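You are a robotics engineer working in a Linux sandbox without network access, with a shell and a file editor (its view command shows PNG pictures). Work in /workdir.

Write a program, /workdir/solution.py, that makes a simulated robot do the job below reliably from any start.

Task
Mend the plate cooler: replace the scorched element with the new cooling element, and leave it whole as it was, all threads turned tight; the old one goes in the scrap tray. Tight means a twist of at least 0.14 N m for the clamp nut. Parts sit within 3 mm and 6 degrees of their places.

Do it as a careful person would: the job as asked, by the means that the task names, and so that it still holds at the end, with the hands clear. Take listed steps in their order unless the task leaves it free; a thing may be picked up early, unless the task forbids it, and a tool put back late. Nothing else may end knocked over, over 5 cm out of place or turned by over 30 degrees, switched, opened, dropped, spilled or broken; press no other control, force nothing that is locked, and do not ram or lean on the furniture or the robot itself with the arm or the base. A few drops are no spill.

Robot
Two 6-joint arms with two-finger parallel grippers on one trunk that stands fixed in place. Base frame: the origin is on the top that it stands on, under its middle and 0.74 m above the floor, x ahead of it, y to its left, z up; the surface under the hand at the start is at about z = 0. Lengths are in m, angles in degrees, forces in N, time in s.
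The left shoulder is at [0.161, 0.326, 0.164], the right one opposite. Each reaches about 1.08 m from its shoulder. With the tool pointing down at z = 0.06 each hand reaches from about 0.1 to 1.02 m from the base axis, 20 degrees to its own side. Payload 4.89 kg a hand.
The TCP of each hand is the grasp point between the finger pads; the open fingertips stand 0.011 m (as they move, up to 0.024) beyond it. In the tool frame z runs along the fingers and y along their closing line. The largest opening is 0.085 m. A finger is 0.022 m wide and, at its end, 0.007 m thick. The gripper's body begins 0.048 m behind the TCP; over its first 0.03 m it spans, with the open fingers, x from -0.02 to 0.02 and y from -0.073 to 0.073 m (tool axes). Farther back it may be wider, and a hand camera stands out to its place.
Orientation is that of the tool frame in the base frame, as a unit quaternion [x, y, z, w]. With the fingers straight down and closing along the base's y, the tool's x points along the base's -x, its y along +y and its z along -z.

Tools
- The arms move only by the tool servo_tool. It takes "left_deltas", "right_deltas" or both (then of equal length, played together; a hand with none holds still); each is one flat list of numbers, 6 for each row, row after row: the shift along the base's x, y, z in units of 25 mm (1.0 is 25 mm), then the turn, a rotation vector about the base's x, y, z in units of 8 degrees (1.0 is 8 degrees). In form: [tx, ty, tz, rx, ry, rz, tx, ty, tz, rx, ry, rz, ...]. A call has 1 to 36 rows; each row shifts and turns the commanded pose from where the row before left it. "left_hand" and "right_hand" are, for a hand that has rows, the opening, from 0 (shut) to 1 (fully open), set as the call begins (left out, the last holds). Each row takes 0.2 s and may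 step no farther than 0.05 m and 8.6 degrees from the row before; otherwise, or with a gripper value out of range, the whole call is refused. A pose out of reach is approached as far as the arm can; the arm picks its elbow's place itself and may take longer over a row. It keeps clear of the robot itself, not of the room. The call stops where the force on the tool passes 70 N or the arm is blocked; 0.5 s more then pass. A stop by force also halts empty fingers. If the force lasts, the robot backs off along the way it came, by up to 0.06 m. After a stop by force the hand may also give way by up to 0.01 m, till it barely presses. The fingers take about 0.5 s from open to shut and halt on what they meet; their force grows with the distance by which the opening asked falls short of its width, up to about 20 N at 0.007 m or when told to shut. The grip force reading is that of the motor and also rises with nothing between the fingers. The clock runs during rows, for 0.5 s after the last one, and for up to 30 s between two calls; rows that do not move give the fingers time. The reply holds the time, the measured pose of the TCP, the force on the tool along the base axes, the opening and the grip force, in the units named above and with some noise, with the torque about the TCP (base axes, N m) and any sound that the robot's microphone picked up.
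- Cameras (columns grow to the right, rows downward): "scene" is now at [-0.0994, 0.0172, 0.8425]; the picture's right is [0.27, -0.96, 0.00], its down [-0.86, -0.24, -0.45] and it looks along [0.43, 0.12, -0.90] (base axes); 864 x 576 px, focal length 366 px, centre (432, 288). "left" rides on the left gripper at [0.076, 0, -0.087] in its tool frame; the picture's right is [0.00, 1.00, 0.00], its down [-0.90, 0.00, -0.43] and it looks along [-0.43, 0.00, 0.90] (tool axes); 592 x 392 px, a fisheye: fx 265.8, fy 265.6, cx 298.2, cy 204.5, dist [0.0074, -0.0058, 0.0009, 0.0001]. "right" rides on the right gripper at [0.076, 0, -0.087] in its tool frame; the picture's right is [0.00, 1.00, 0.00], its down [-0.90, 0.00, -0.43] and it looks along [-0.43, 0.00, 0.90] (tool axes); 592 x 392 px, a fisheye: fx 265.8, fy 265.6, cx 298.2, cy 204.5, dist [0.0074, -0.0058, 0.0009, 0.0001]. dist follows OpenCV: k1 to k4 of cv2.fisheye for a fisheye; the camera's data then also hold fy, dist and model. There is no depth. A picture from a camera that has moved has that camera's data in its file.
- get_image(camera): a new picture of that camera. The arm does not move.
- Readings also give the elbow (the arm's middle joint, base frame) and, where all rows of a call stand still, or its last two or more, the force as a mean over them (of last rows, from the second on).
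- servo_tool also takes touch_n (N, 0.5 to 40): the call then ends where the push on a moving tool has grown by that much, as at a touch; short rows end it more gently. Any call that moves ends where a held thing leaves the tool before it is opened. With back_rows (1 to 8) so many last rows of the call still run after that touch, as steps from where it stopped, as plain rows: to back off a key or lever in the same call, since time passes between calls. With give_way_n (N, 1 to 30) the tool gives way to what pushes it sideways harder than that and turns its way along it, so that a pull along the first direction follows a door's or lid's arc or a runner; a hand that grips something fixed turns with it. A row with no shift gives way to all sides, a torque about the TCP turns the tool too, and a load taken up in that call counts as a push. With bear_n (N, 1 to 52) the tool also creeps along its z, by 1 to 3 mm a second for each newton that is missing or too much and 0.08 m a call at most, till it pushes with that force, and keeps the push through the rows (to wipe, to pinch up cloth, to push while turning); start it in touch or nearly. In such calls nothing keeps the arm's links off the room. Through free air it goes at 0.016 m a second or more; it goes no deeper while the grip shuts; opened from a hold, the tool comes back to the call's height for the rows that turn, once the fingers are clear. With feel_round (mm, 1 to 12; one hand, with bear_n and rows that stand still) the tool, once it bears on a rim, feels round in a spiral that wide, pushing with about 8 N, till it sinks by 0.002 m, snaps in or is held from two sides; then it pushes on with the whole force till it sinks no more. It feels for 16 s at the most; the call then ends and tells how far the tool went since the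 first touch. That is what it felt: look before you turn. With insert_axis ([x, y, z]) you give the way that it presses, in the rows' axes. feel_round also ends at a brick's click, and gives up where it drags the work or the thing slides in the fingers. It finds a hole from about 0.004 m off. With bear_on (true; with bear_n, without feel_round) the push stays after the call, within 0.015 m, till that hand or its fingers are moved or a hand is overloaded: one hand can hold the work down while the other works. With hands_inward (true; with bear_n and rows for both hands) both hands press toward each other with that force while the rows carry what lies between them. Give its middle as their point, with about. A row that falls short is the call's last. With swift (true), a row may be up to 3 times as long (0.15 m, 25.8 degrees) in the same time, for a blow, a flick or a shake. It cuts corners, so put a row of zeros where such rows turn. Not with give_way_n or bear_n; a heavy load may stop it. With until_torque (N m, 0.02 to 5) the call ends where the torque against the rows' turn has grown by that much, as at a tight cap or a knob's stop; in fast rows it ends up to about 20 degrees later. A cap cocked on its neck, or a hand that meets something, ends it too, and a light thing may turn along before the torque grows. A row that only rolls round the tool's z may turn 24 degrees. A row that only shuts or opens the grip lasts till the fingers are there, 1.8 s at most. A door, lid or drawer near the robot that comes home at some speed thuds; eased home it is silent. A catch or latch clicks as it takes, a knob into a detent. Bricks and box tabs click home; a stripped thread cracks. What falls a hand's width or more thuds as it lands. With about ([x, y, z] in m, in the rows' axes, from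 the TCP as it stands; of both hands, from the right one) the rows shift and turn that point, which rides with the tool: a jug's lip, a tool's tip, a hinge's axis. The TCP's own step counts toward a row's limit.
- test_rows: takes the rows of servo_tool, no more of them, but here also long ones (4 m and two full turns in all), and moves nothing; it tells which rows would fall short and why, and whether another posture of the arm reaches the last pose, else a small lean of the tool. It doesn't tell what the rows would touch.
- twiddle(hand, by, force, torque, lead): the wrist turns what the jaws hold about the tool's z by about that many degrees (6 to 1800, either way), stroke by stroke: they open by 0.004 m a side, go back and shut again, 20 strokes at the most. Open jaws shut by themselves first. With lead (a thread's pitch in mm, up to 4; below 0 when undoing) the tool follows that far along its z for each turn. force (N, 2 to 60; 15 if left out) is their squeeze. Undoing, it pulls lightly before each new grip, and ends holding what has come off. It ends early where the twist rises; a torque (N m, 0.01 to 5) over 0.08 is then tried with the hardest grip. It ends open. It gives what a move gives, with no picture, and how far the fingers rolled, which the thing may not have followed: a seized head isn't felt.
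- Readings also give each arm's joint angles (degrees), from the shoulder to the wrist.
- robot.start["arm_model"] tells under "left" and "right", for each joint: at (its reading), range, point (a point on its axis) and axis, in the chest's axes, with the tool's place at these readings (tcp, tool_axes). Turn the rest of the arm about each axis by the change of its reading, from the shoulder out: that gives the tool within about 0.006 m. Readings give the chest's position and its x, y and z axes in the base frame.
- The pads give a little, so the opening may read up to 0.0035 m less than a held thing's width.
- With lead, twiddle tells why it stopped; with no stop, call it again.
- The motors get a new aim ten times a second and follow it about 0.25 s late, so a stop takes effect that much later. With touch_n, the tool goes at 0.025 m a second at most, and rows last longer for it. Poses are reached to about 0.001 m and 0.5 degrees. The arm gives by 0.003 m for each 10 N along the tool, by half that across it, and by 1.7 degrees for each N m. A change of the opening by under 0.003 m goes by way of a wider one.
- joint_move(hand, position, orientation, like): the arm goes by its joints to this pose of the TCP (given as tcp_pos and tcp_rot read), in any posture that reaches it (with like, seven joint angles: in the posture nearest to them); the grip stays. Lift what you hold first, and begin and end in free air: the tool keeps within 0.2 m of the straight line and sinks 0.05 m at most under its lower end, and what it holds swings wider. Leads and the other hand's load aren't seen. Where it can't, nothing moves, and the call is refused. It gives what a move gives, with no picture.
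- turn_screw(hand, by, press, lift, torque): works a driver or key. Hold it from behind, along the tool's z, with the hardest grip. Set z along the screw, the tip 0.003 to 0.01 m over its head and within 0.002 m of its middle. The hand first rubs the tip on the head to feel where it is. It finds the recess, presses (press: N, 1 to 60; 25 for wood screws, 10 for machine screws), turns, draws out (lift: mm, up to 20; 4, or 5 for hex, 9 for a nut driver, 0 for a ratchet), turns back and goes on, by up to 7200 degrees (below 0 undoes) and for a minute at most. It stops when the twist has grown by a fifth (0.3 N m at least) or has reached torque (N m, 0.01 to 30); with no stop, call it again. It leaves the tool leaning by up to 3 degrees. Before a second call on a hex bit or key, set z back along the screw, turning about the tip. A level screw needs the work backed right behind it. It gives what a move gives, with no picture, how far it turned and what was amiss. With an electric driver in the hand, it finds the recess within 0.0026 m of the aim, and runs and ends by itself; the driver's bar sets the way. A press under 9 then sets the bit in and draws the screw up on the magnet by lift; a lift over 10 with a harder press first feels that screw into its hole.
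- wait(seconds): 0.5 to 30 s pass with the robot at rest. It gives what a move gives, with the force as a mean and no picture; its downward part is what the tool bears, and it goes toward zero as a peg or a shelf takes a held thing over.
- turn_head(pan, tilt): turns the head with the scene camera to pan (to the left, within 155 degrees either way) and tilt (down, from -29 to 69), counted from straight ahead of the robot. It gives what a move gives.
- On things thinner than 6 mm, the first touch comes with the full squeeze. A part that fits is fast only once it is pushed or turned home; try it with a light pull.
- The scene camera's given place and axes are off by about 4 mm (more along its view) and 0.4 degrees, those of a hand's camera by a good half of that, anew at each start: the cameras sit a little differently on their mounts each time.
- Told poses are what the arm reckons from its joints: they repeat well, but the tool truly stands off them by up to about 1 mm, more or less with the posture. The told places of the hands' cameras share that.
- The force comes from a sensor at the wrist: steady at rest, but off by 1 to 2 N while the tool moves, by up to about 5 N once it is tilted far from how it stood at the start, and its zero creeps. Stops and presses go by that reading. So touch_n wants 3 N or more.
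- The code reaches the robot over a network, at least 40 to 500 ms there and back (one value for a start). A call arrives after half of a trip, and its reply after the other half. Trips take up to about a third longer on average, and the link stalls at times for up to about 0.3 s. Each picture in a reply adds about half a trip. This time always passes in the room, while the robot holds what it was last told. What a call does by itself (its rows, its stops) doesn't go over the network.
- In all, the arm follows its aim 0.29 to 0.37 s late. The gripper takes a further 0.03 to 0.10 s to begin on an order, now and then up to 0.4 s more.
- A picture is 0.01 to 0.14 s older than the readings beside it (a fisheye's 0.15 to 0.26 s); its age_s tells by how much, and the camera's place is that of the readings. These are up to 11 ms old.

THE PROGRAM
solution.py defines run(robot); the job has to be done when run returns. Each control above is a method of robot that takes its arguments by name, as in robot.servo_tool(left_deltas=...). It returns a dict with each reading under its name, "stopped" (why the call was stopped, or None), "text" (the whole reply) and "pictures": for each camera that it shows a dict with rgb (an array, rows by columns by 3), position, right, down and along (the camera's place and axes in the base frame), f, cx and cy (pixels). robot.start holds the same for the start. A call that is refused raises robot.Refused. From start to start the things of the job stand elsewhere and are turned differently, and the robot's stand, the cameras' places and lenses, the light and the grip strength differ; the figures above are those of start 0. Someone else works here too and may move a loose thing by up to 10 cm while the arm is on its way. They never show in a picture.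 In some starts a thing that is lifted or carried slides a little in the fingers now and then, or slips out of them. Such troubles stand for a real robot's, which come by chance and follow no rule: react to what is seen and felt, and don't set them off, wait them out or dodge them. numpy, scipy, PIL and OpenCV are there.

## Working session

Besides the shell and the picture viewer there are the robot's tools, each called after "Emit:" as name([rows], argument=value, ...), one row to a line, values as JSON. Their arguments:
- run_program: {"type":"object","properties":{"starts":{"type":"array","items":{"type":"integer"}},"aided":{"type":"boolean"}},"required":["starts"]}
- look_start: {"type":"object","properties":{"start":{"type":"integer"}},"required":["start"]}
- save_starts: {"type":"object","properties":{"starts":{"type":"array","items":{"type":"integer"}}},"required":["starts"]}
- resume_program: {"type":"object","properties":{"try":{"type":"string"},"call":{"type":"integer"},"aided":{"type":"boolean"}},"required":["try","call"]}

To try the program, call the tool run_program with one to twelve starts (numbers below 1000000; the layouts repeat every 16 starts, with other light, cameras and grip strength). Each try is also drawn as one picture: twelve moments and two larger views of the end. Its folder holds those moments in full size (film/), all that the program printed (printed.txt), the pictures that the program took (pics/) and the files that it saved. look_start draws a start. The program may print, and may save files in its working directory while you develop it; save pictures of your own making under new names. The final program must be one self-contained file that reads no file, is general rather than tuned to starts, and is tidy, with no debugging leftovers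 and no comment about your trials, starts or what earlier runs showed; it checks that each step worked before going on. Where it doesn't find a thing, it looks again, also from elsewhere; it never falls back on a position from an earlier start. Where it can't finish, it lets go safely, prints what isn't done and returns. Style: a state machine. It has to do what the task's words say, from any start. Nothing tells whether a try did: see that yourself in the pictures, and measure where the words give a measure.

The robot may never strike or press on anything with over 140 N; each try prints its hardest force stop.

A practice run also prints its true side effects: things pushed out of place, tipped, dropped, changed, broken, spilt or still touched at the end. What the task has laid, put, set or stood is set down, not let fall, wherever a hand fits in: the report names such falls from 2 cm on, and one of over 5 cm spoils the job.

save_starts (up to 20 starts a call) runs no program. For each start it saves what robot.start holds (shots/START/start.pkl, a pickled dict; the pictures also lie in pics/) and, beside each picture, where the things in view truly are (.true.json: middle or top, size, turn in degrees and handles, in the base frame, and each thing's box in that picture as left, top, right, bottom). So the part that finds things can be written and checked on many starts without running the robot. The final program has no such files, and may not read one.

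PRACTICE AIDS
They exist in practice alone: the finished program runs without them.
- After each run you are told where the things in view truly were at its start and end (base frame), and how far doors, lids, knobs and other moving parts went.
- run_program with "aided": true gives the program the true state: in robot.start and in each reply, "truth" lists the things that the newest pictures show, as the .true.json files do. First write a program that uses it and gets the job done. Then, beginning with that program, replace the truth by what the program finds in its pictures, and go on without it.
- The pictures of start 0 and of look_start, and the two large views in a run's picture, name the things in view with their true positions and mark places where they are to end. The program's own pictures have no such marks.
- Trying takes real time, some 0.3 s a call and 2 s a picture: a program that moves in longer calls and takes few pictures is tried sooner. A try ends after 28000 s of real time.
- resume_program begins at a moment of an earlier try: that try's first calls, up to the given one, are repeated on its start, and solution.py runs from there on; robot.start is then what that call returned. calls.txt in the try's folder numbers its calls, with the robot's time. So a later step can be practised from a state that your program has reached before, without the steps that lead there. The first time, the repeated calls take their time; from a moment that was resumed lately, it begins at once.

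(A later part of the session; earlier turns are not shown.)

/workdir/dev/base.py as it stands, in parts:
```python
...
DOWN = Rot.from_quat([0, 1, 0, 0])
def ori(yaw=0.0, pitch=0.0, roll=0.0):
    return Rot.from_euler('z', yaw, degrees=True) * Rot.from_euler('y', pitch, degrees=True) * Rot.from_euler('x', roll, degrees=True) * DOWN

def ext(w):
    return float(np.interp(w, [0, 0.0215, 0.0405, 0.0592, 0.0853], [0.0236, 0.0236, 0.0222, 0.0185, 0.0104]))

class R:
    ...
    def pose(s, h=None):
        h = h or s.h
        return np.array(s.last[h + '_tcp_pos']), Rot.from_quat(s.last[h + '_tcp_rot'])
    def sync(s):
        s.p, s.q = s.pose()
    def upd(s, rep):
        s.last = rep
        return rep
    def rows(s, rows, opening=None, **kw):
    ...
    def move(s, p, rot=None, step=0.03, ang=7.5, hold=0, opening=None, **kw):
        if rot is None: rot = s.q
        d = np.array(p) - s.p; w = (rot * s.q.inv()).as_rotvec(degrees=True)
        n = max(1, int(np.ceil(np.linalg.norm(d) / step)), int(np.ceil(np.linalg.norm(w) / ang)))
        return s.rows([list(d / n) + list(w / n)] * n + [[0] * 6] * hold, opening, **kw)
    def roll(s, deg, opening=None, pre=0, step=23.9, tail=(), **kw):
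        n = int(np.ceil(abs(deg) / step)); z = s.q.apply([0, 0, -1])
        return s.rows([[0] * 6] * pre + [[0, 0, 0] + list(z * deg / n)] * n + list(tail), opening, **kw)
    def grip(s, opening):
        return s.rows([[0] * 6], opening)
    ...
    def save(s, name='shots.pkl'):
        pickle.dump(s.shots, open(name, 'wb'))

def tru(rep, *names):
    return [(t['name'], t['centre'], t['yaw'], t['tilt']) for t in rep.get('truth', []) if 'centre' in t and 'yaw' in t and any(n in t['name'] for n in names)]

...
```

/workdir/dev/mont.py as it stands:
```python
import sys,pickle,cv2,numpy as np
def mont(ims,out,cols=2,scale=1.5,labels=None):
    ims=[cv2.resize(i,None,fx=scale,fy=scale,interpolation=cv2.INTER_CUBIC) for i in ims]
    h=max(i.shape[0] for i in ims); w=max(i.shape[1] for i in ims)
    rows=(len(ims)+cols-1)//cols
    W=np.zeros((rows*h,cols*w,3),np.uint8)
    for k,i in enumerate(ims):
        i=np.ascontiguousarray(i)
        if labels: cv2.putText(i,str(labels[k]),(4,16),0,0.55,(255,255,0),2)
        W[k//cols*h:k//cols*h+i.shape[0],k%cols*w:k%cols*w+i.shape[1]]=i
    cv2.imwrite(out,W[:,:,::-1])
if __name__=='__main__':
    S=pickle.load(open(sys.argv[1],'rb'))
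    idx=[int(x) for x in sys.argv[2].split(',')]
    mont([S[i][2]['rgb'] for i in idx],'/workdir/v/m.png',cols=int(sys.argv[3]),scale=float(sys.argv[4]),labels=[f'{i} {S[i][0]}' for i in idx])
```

View /workdir/v/m.png

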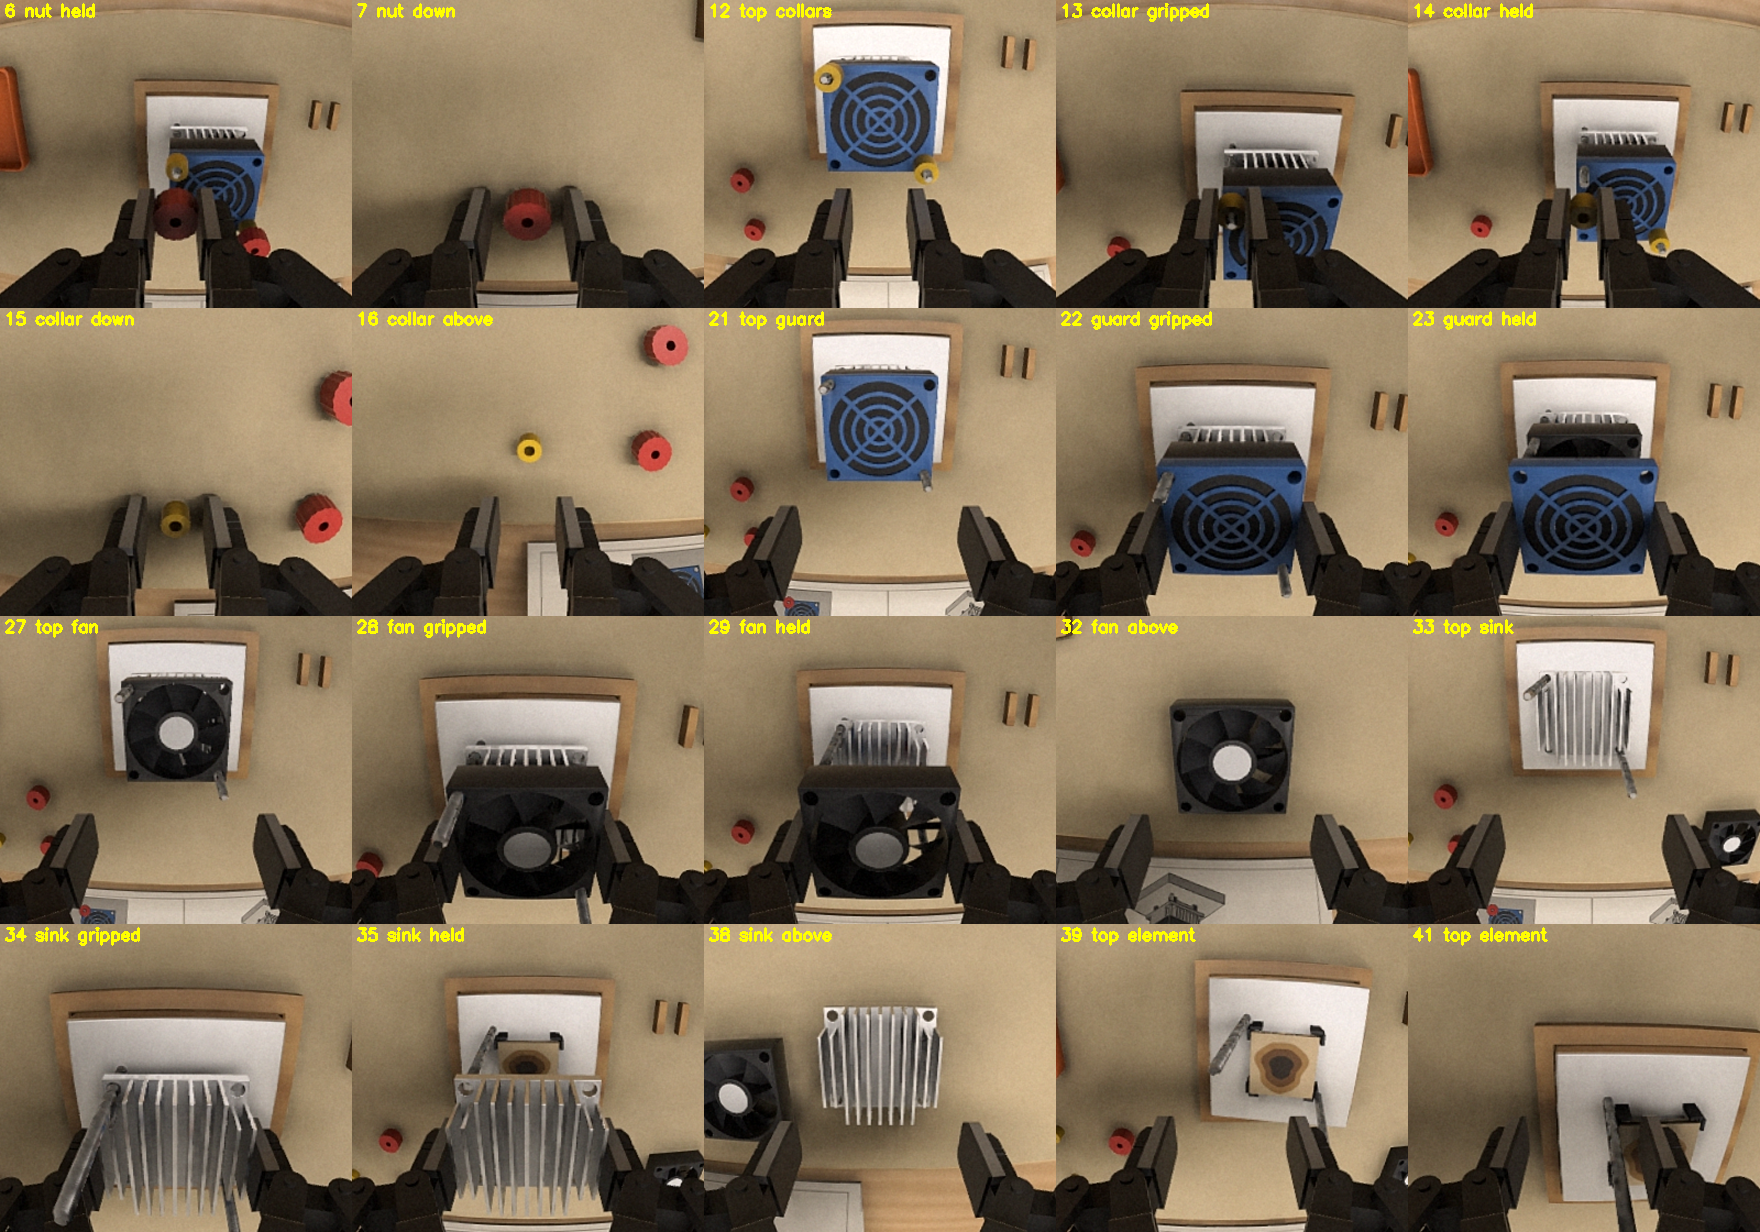

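```bash
cd /workdir; python3 - <<'E'
import pickle,cv2,sys
sys.path.insert(0,'dev')
from mont import mont
S=pickle.load(open('runs/007_start0/shots.pkl','rb'))
for i in (38,39,40,41): print(S[i][3]['right_tcp_pos'],S[i][3]['right_tcp_rot'], S[i][3]['right_wrist_force'])
S=pickle.load(open('runs/007_start5/shots.pkl','rb'))
for i in (38,39,40,41): print(S[i][3]['right_tcp_pos'],S[i][3]['right_tcp_rot'], S[i][3]['right_wrist_force'])
ims=[S[39][2]['rgb'][60:230,210:380],S[40][2]['rgb'][0:170,210:380],S[41][2]['rgb'][150:320,210:380],S[35][2]['rgb'][130:300,210:380],S[18][2]['rgb'][150:320,210:380],S[9][2]['rgb'][150:320,210:380]]
mont(ims,'v/m.png',3,3.4)
E
```

```text
[0.4334, 0.4039, 0.0749] [-0.002, 1.0, 0.001, -0.001] [-0.3, 0.3, -1.0]
[0.3121, 0.1316, 0.1204] [-0.003, 1.0, 0.007, 0.003] [-0.1, 0.1, -1.0]
[0.3583, 0.1319, 0.0909] [-0.003, 1.0, 0.005, 0.002] [-1.1, 0.0, -1.3]
[0.2826, 0.1325, 0.0633] [-0.003, 1.0, 0.008, 0.003] [-0.8, -0.5, 5.1]
[0.4011, 0.3897, 0.0747] [-0.001, 1.0, -0.001, 0.0] [-0.1, 0.7, -0.5]
[0.2813, 0.1199, 0.1503] [-0.001, 1.0, -0.001, 0.0] [0.0, 0.8, 0.4]
[0.3273, 0.1205, 0.1204] [-0.002, 1.0, -0.001, 0.0] [-0.6, 0.5, 0.1]
[0.2515, 0.1201, 0.0899] [-0.002, 1.0, -0.001, 0.0] [-0.1, 0.4, 0.4]
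```

View /workdir/v/m.png

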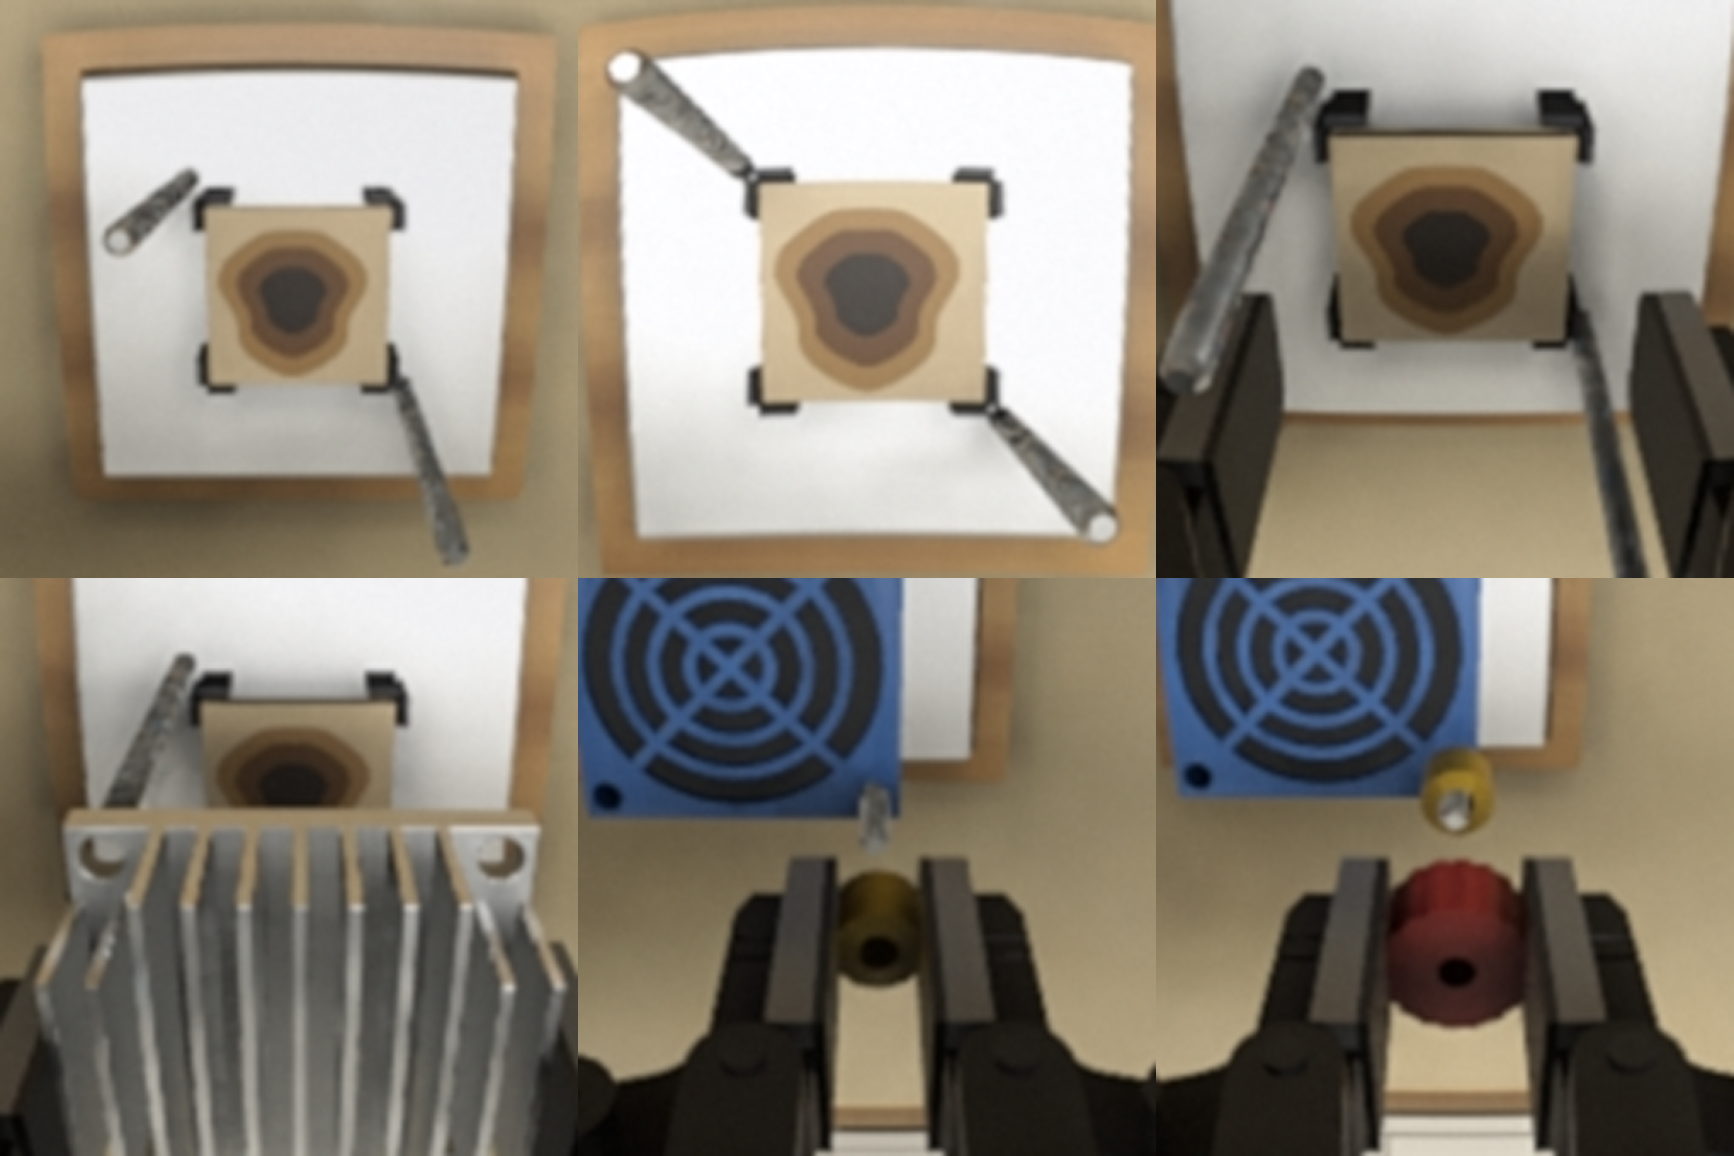

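```bash
cd /workdir; tail -2 runs/007_start5/calls.txt; cat dev/base.py > solution.py; cat >> solution.py <<'E'

def run(robot):
    r = R(robot); r.q = ori(0); Z=[0]*6
    P, S = r.P, r.shot
    def T(name):
        return np.array([t['centre'] for t in r.last['truth'] if t['name']==name and 'centre' in t][0])
    c = np.array([0.2507, 0.12, 0])
    def precise(p, tag):
        aim = np.array(p, float)
        for i in range(4):
            r.rows([list(aim + [0, 0.003, 0.003] - r.p) + [0, 0, 0], [0, -0.0015, -0.0015, 0, 0, 0], [0, -0.0015, -0.0015, 0, 0, 0], Z])
            e = r.pose()[0] - p; P(tag + ' precise %s' % (e * 1000))
            if np.abs(e[:2]).max() < 0.00025: break
            aim[:2] -= e[:2]
    def put(xy, zt, op, tag):
        r.move([xy[0], xy[1], r.p[2]], ori(0))
        r.move([xy[0], xy[1], zt + 0.006], ori(0))
        r.move([xy[0], xy[1], zt - 0.004], ori(0), step=0.002, touch_n=3); P('put')
        r.grip(op); S(tag + ' down', tag)
        r.move([xy[0], xy[1], 0.16], ori(0))
    def pick(xy, z, op, tag, up=0.16):
        r.move([xy[0]+0.02, xy[1], r.p[2]], ori(0), opening=op)
        r.move([xy[0]+0.02, xy[1], z+0.04], ori(0), hold=1); S(tag + ' above', tag)
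        r.move([xy[0], xy[1], z+0.012]); precise([xy[0], xy[1], z+0.008], tag)
        r.move(r.p - [0, 0, 0.008], step=0.004); P('at ' + tag)
        r.grip(0.0); P('grip'); S(tag + ' gripped')
        r.move([r.p[0], r.p[1], up], step=0.015); P('up')
    def insert(xy, z_over, z_end, op, tag):
        r.move([xy[0], xy[1], r.p[2]]); r.move([xy[0], xy[1], z_over + 0.003]); precise([xy[0], xy[1], z_over], tag); S(tag + ' over', tag)
        r.move([r.p[0], r.p[1], z_end - 0.003], step=0.004, touch_n=4); P('insert %.1f' % (z_end * 1000))
        if r.p[2] > z_end + 0.003:
            r.rows([Z] * 3, bear_n=6, feel_round=3); P('feel'); r.sync()
            r.move([r.p[0], r.p[1], z_end - 0.003], ori(0), step=0.004, touch_n=4); P('insert')
        S(tag + ' in', tag, 'cold')
        if op: 
            r.grip(op); r.move([r.p[0], r.p[1], 0.16], ori(0), step=0.02); S(tag + ' after', tag)
    r.move(c + [0, 0, 0.075]); precise(c + [0, 0, 0.067], 'old')
    r.move(r.p - [0, 0, 0.008], step=0.002, touch_n=4); P('at old')
    r.grip(0.0); P('grip'); S('old gripped')
    r.move([r.p[0], r.p[1], 0.15], step=0.015); S('old held', 'scorched', 'cold')
    put([0.22, -0.1], 0.015 + 0.0227, 0.6, 'scorched')
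    r.move(c + [0.03, 0, 0.16], hold=1); S('empty')
    r.move(c + [0.076, 0, 0.15], hold=1); S('empty')
    r.move(c + [0.076, 0, 0.16])
    pick([0.215, 0.31], 0.0205 + 0.0222, 0.6, 'cooling')
    insert(c, 0.0365 + 0.0222 + 0.008, 0.0365 + 0.0222, 0.6, 'cooling')
    for name, xy, z0, tip in (('sink', (0.38, 0.39), 0.041, 0.0415), ('fan', (0.3805, 0.27), 0.065, 0.067), ('guard', (0.3805, -0.18), 0.085, 0.0865)):
        zz = tip - z0 + ext(0.059)
        pick(xy, 0.011 + zz, 0.85, name, 0.145)
        insert(c, 0.115 + zz, z0 + zz, 0.85, name)
    for s, xy in ((1, (0.331, -0.08)), (-1, (0.391, -0.08))):
        pick(xy, 0.011 + 0.0255, 0.3, 'collar')
        insert(c + [s * 0.025, s * 0.025, 0], 0.115 + 0.0255, 0.1195, 0.3, 'collar')
    for s, xy in ((1, (0.331, -0.011)), (-1, (0.391, -0.011))):
        pick(xy, 0.011 + 0.026, 0.4, 'nut')
        n = c + [s * 0.025, s * 0.025, 0]
        r.move([n[0], n[1], r.p[2]]); r.roll(210)
        r.move([n[0], n[1], 0.144]); precise([n[0], n[1], 0.141], 'nut'); S('nut over', 'nut')
        r.move([r.p[0], r.p[1], 0.13], step=0.002, touch_n=3); P('nut touch'); print(tru(r.last, 'nut'))
        r.move(r.p - [0, 0, 0.001]); P('press')
        for i in range(10):
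            r.roll(-320, until_torque=0.08); P('stroke'); print(tru(r.last, 'nut'))
            if r.last['stopped']: break
            if i == 0:
                r.rows([[0,0,0.003,0,0,0], Z, Z, Z]); P('pull'); r.rows([[0,0,-0.002,0,0,0]])
            r.move(r.p - [0, 0, 0.00062]); r.roll(320, opening=0.36, pre=1); r.grip(0.2); P('shut')
        r.upd(robot.twiddle(hand='right', by=180, force=20, torque=0.2, lead=0.7)); r.sync(); P('twiddle'); print(tru(r.last, 'nut'))
        r.move(r.p + [0, 0, 0.03])
        yaw = (r.q * DOWN.inv()).as_rotvec(degrees=True)[2]; j = r.last['right_joint angles']; print(yaw, j)
        r.roll(j[6] - j[0]); r.move(r.p, ori(0))
    r.save()
    print('\n' * 3000)
E
```

```text
199 333.0 s servo_tool
200 333.1 s get_image
```

Emit:
resume_program(try="007_start5", call=199, aided=true)

```text
start 5: the program ran to its end; ended at 801 s after 251 calls; force stops 0; side effects: none; picture: runs/008_start5/film.png
truly, at the start (base frame, m): cooling element middle [0.215, 0.31, 0.022], turned -90.0 degrees; heat sink middle [0.25, 0.12, 0.053], turned -90.0 degrees; square fan middle [0.25, 0.12, 0.075], turned -90.0 degrees; filter guard middle [0.25, 0.12, 0.09], turned -90.0 degrees; stud collar middle [0.275, 0.145, 0.1], turned -90.0 degrees; stud collar middle [0.225, 0.095, 0.1], turned -90.0 degrees; clamp nut middle [0.275, 0.145, 0.113], turned -90.0 degrees; clamp nut middle [0.225, 0.095, 0.113], turned -90.0 degrees; scrap tray top [0.22, -0.1, 0.015], turned 90.0 degrees; orange t-shirt middle [0.333, -0.411, 0.046], its own corners (two of the hem, then the upper outer ends) [[0.326, -0.315, 0.008], [0.352, -0.421, 0.006], [0.202, -0.329, 0.016], [0.395, -0.341, 0.005]], the middle of its top edge [0.296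, -0.521, 0.008], 12% lying open; washing basket middle [0.308, -0.527, 0.043], turned 178.0 degrees; grey work sock middle [0.341, 0.651, 0.003], its own corners (two of the hem, then the upper outer ends) [[0.525, 0.599, 0.006], [0.341, 0.74, 0.001], [0.139, 0.643, 0.002], [0.177, 0.572, 0.005]], the middle of its top edge [0.363, 0.639, 0.002], 100% lying open; scrap tray middle [0.22, -0.1, 0.02], turned -90.0 degrees; cooler leaflet middle [0.565, 0.12, 0.133], turned -90.0 degrees
truly, at the end (base frame, m): cooling element middle [0.251, 0.12, 0.04], turned -90.0 degrees; heat sink middle [0.251, 0.119, 0.054], turned -90.0 degrees; square fan middle [0.251, 0.119, 0.076], turned -90.0 degrees; filter guard middle [0.251, 0.12, 0.09], turned -90.0 degrees; stud collar middle [0.276, 0.146, 0.1], turned -70.0 degrees; stud collar middle [0.226, 0.094, 0.101], turned -64.0 degrees; clamp nut middle [0.276, 0.145, 0.113], turned -131.0 degrees; clamp nut middle [0.226, 0.094, 0.114], turned 125.0 degrees; scorched element middle [0.22, -0.1, 0.017], turned -90.0 degrees; scrap tray top [0.22, -0.1, 0.015], turned 90.0 degrees; cold plate middle [0.251, 0.119, 0.062], turned -90.0 degrees; beige project board middle [0.29, 0.12, 0.01], turned -90.0 degrees; scrap tray middle [0.22, -0.1, 0.02], turned -90.0 degrees; cooler leaflet middle [0.565, 0.12, 0.133], turned -90.0 degrees; green wiping cloth middle [0.017, 0.776, 0.02], its own corners [[-0.006, 0.851, 0.01], [-0.076, 0.706, 0.005], [0.106, 0.707, 0.014], [0.085, 0.851, 0.042]], 30% lying open; cloth basket middle [0.015, 0.695, 0.025], turned -90.0 degrees
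```

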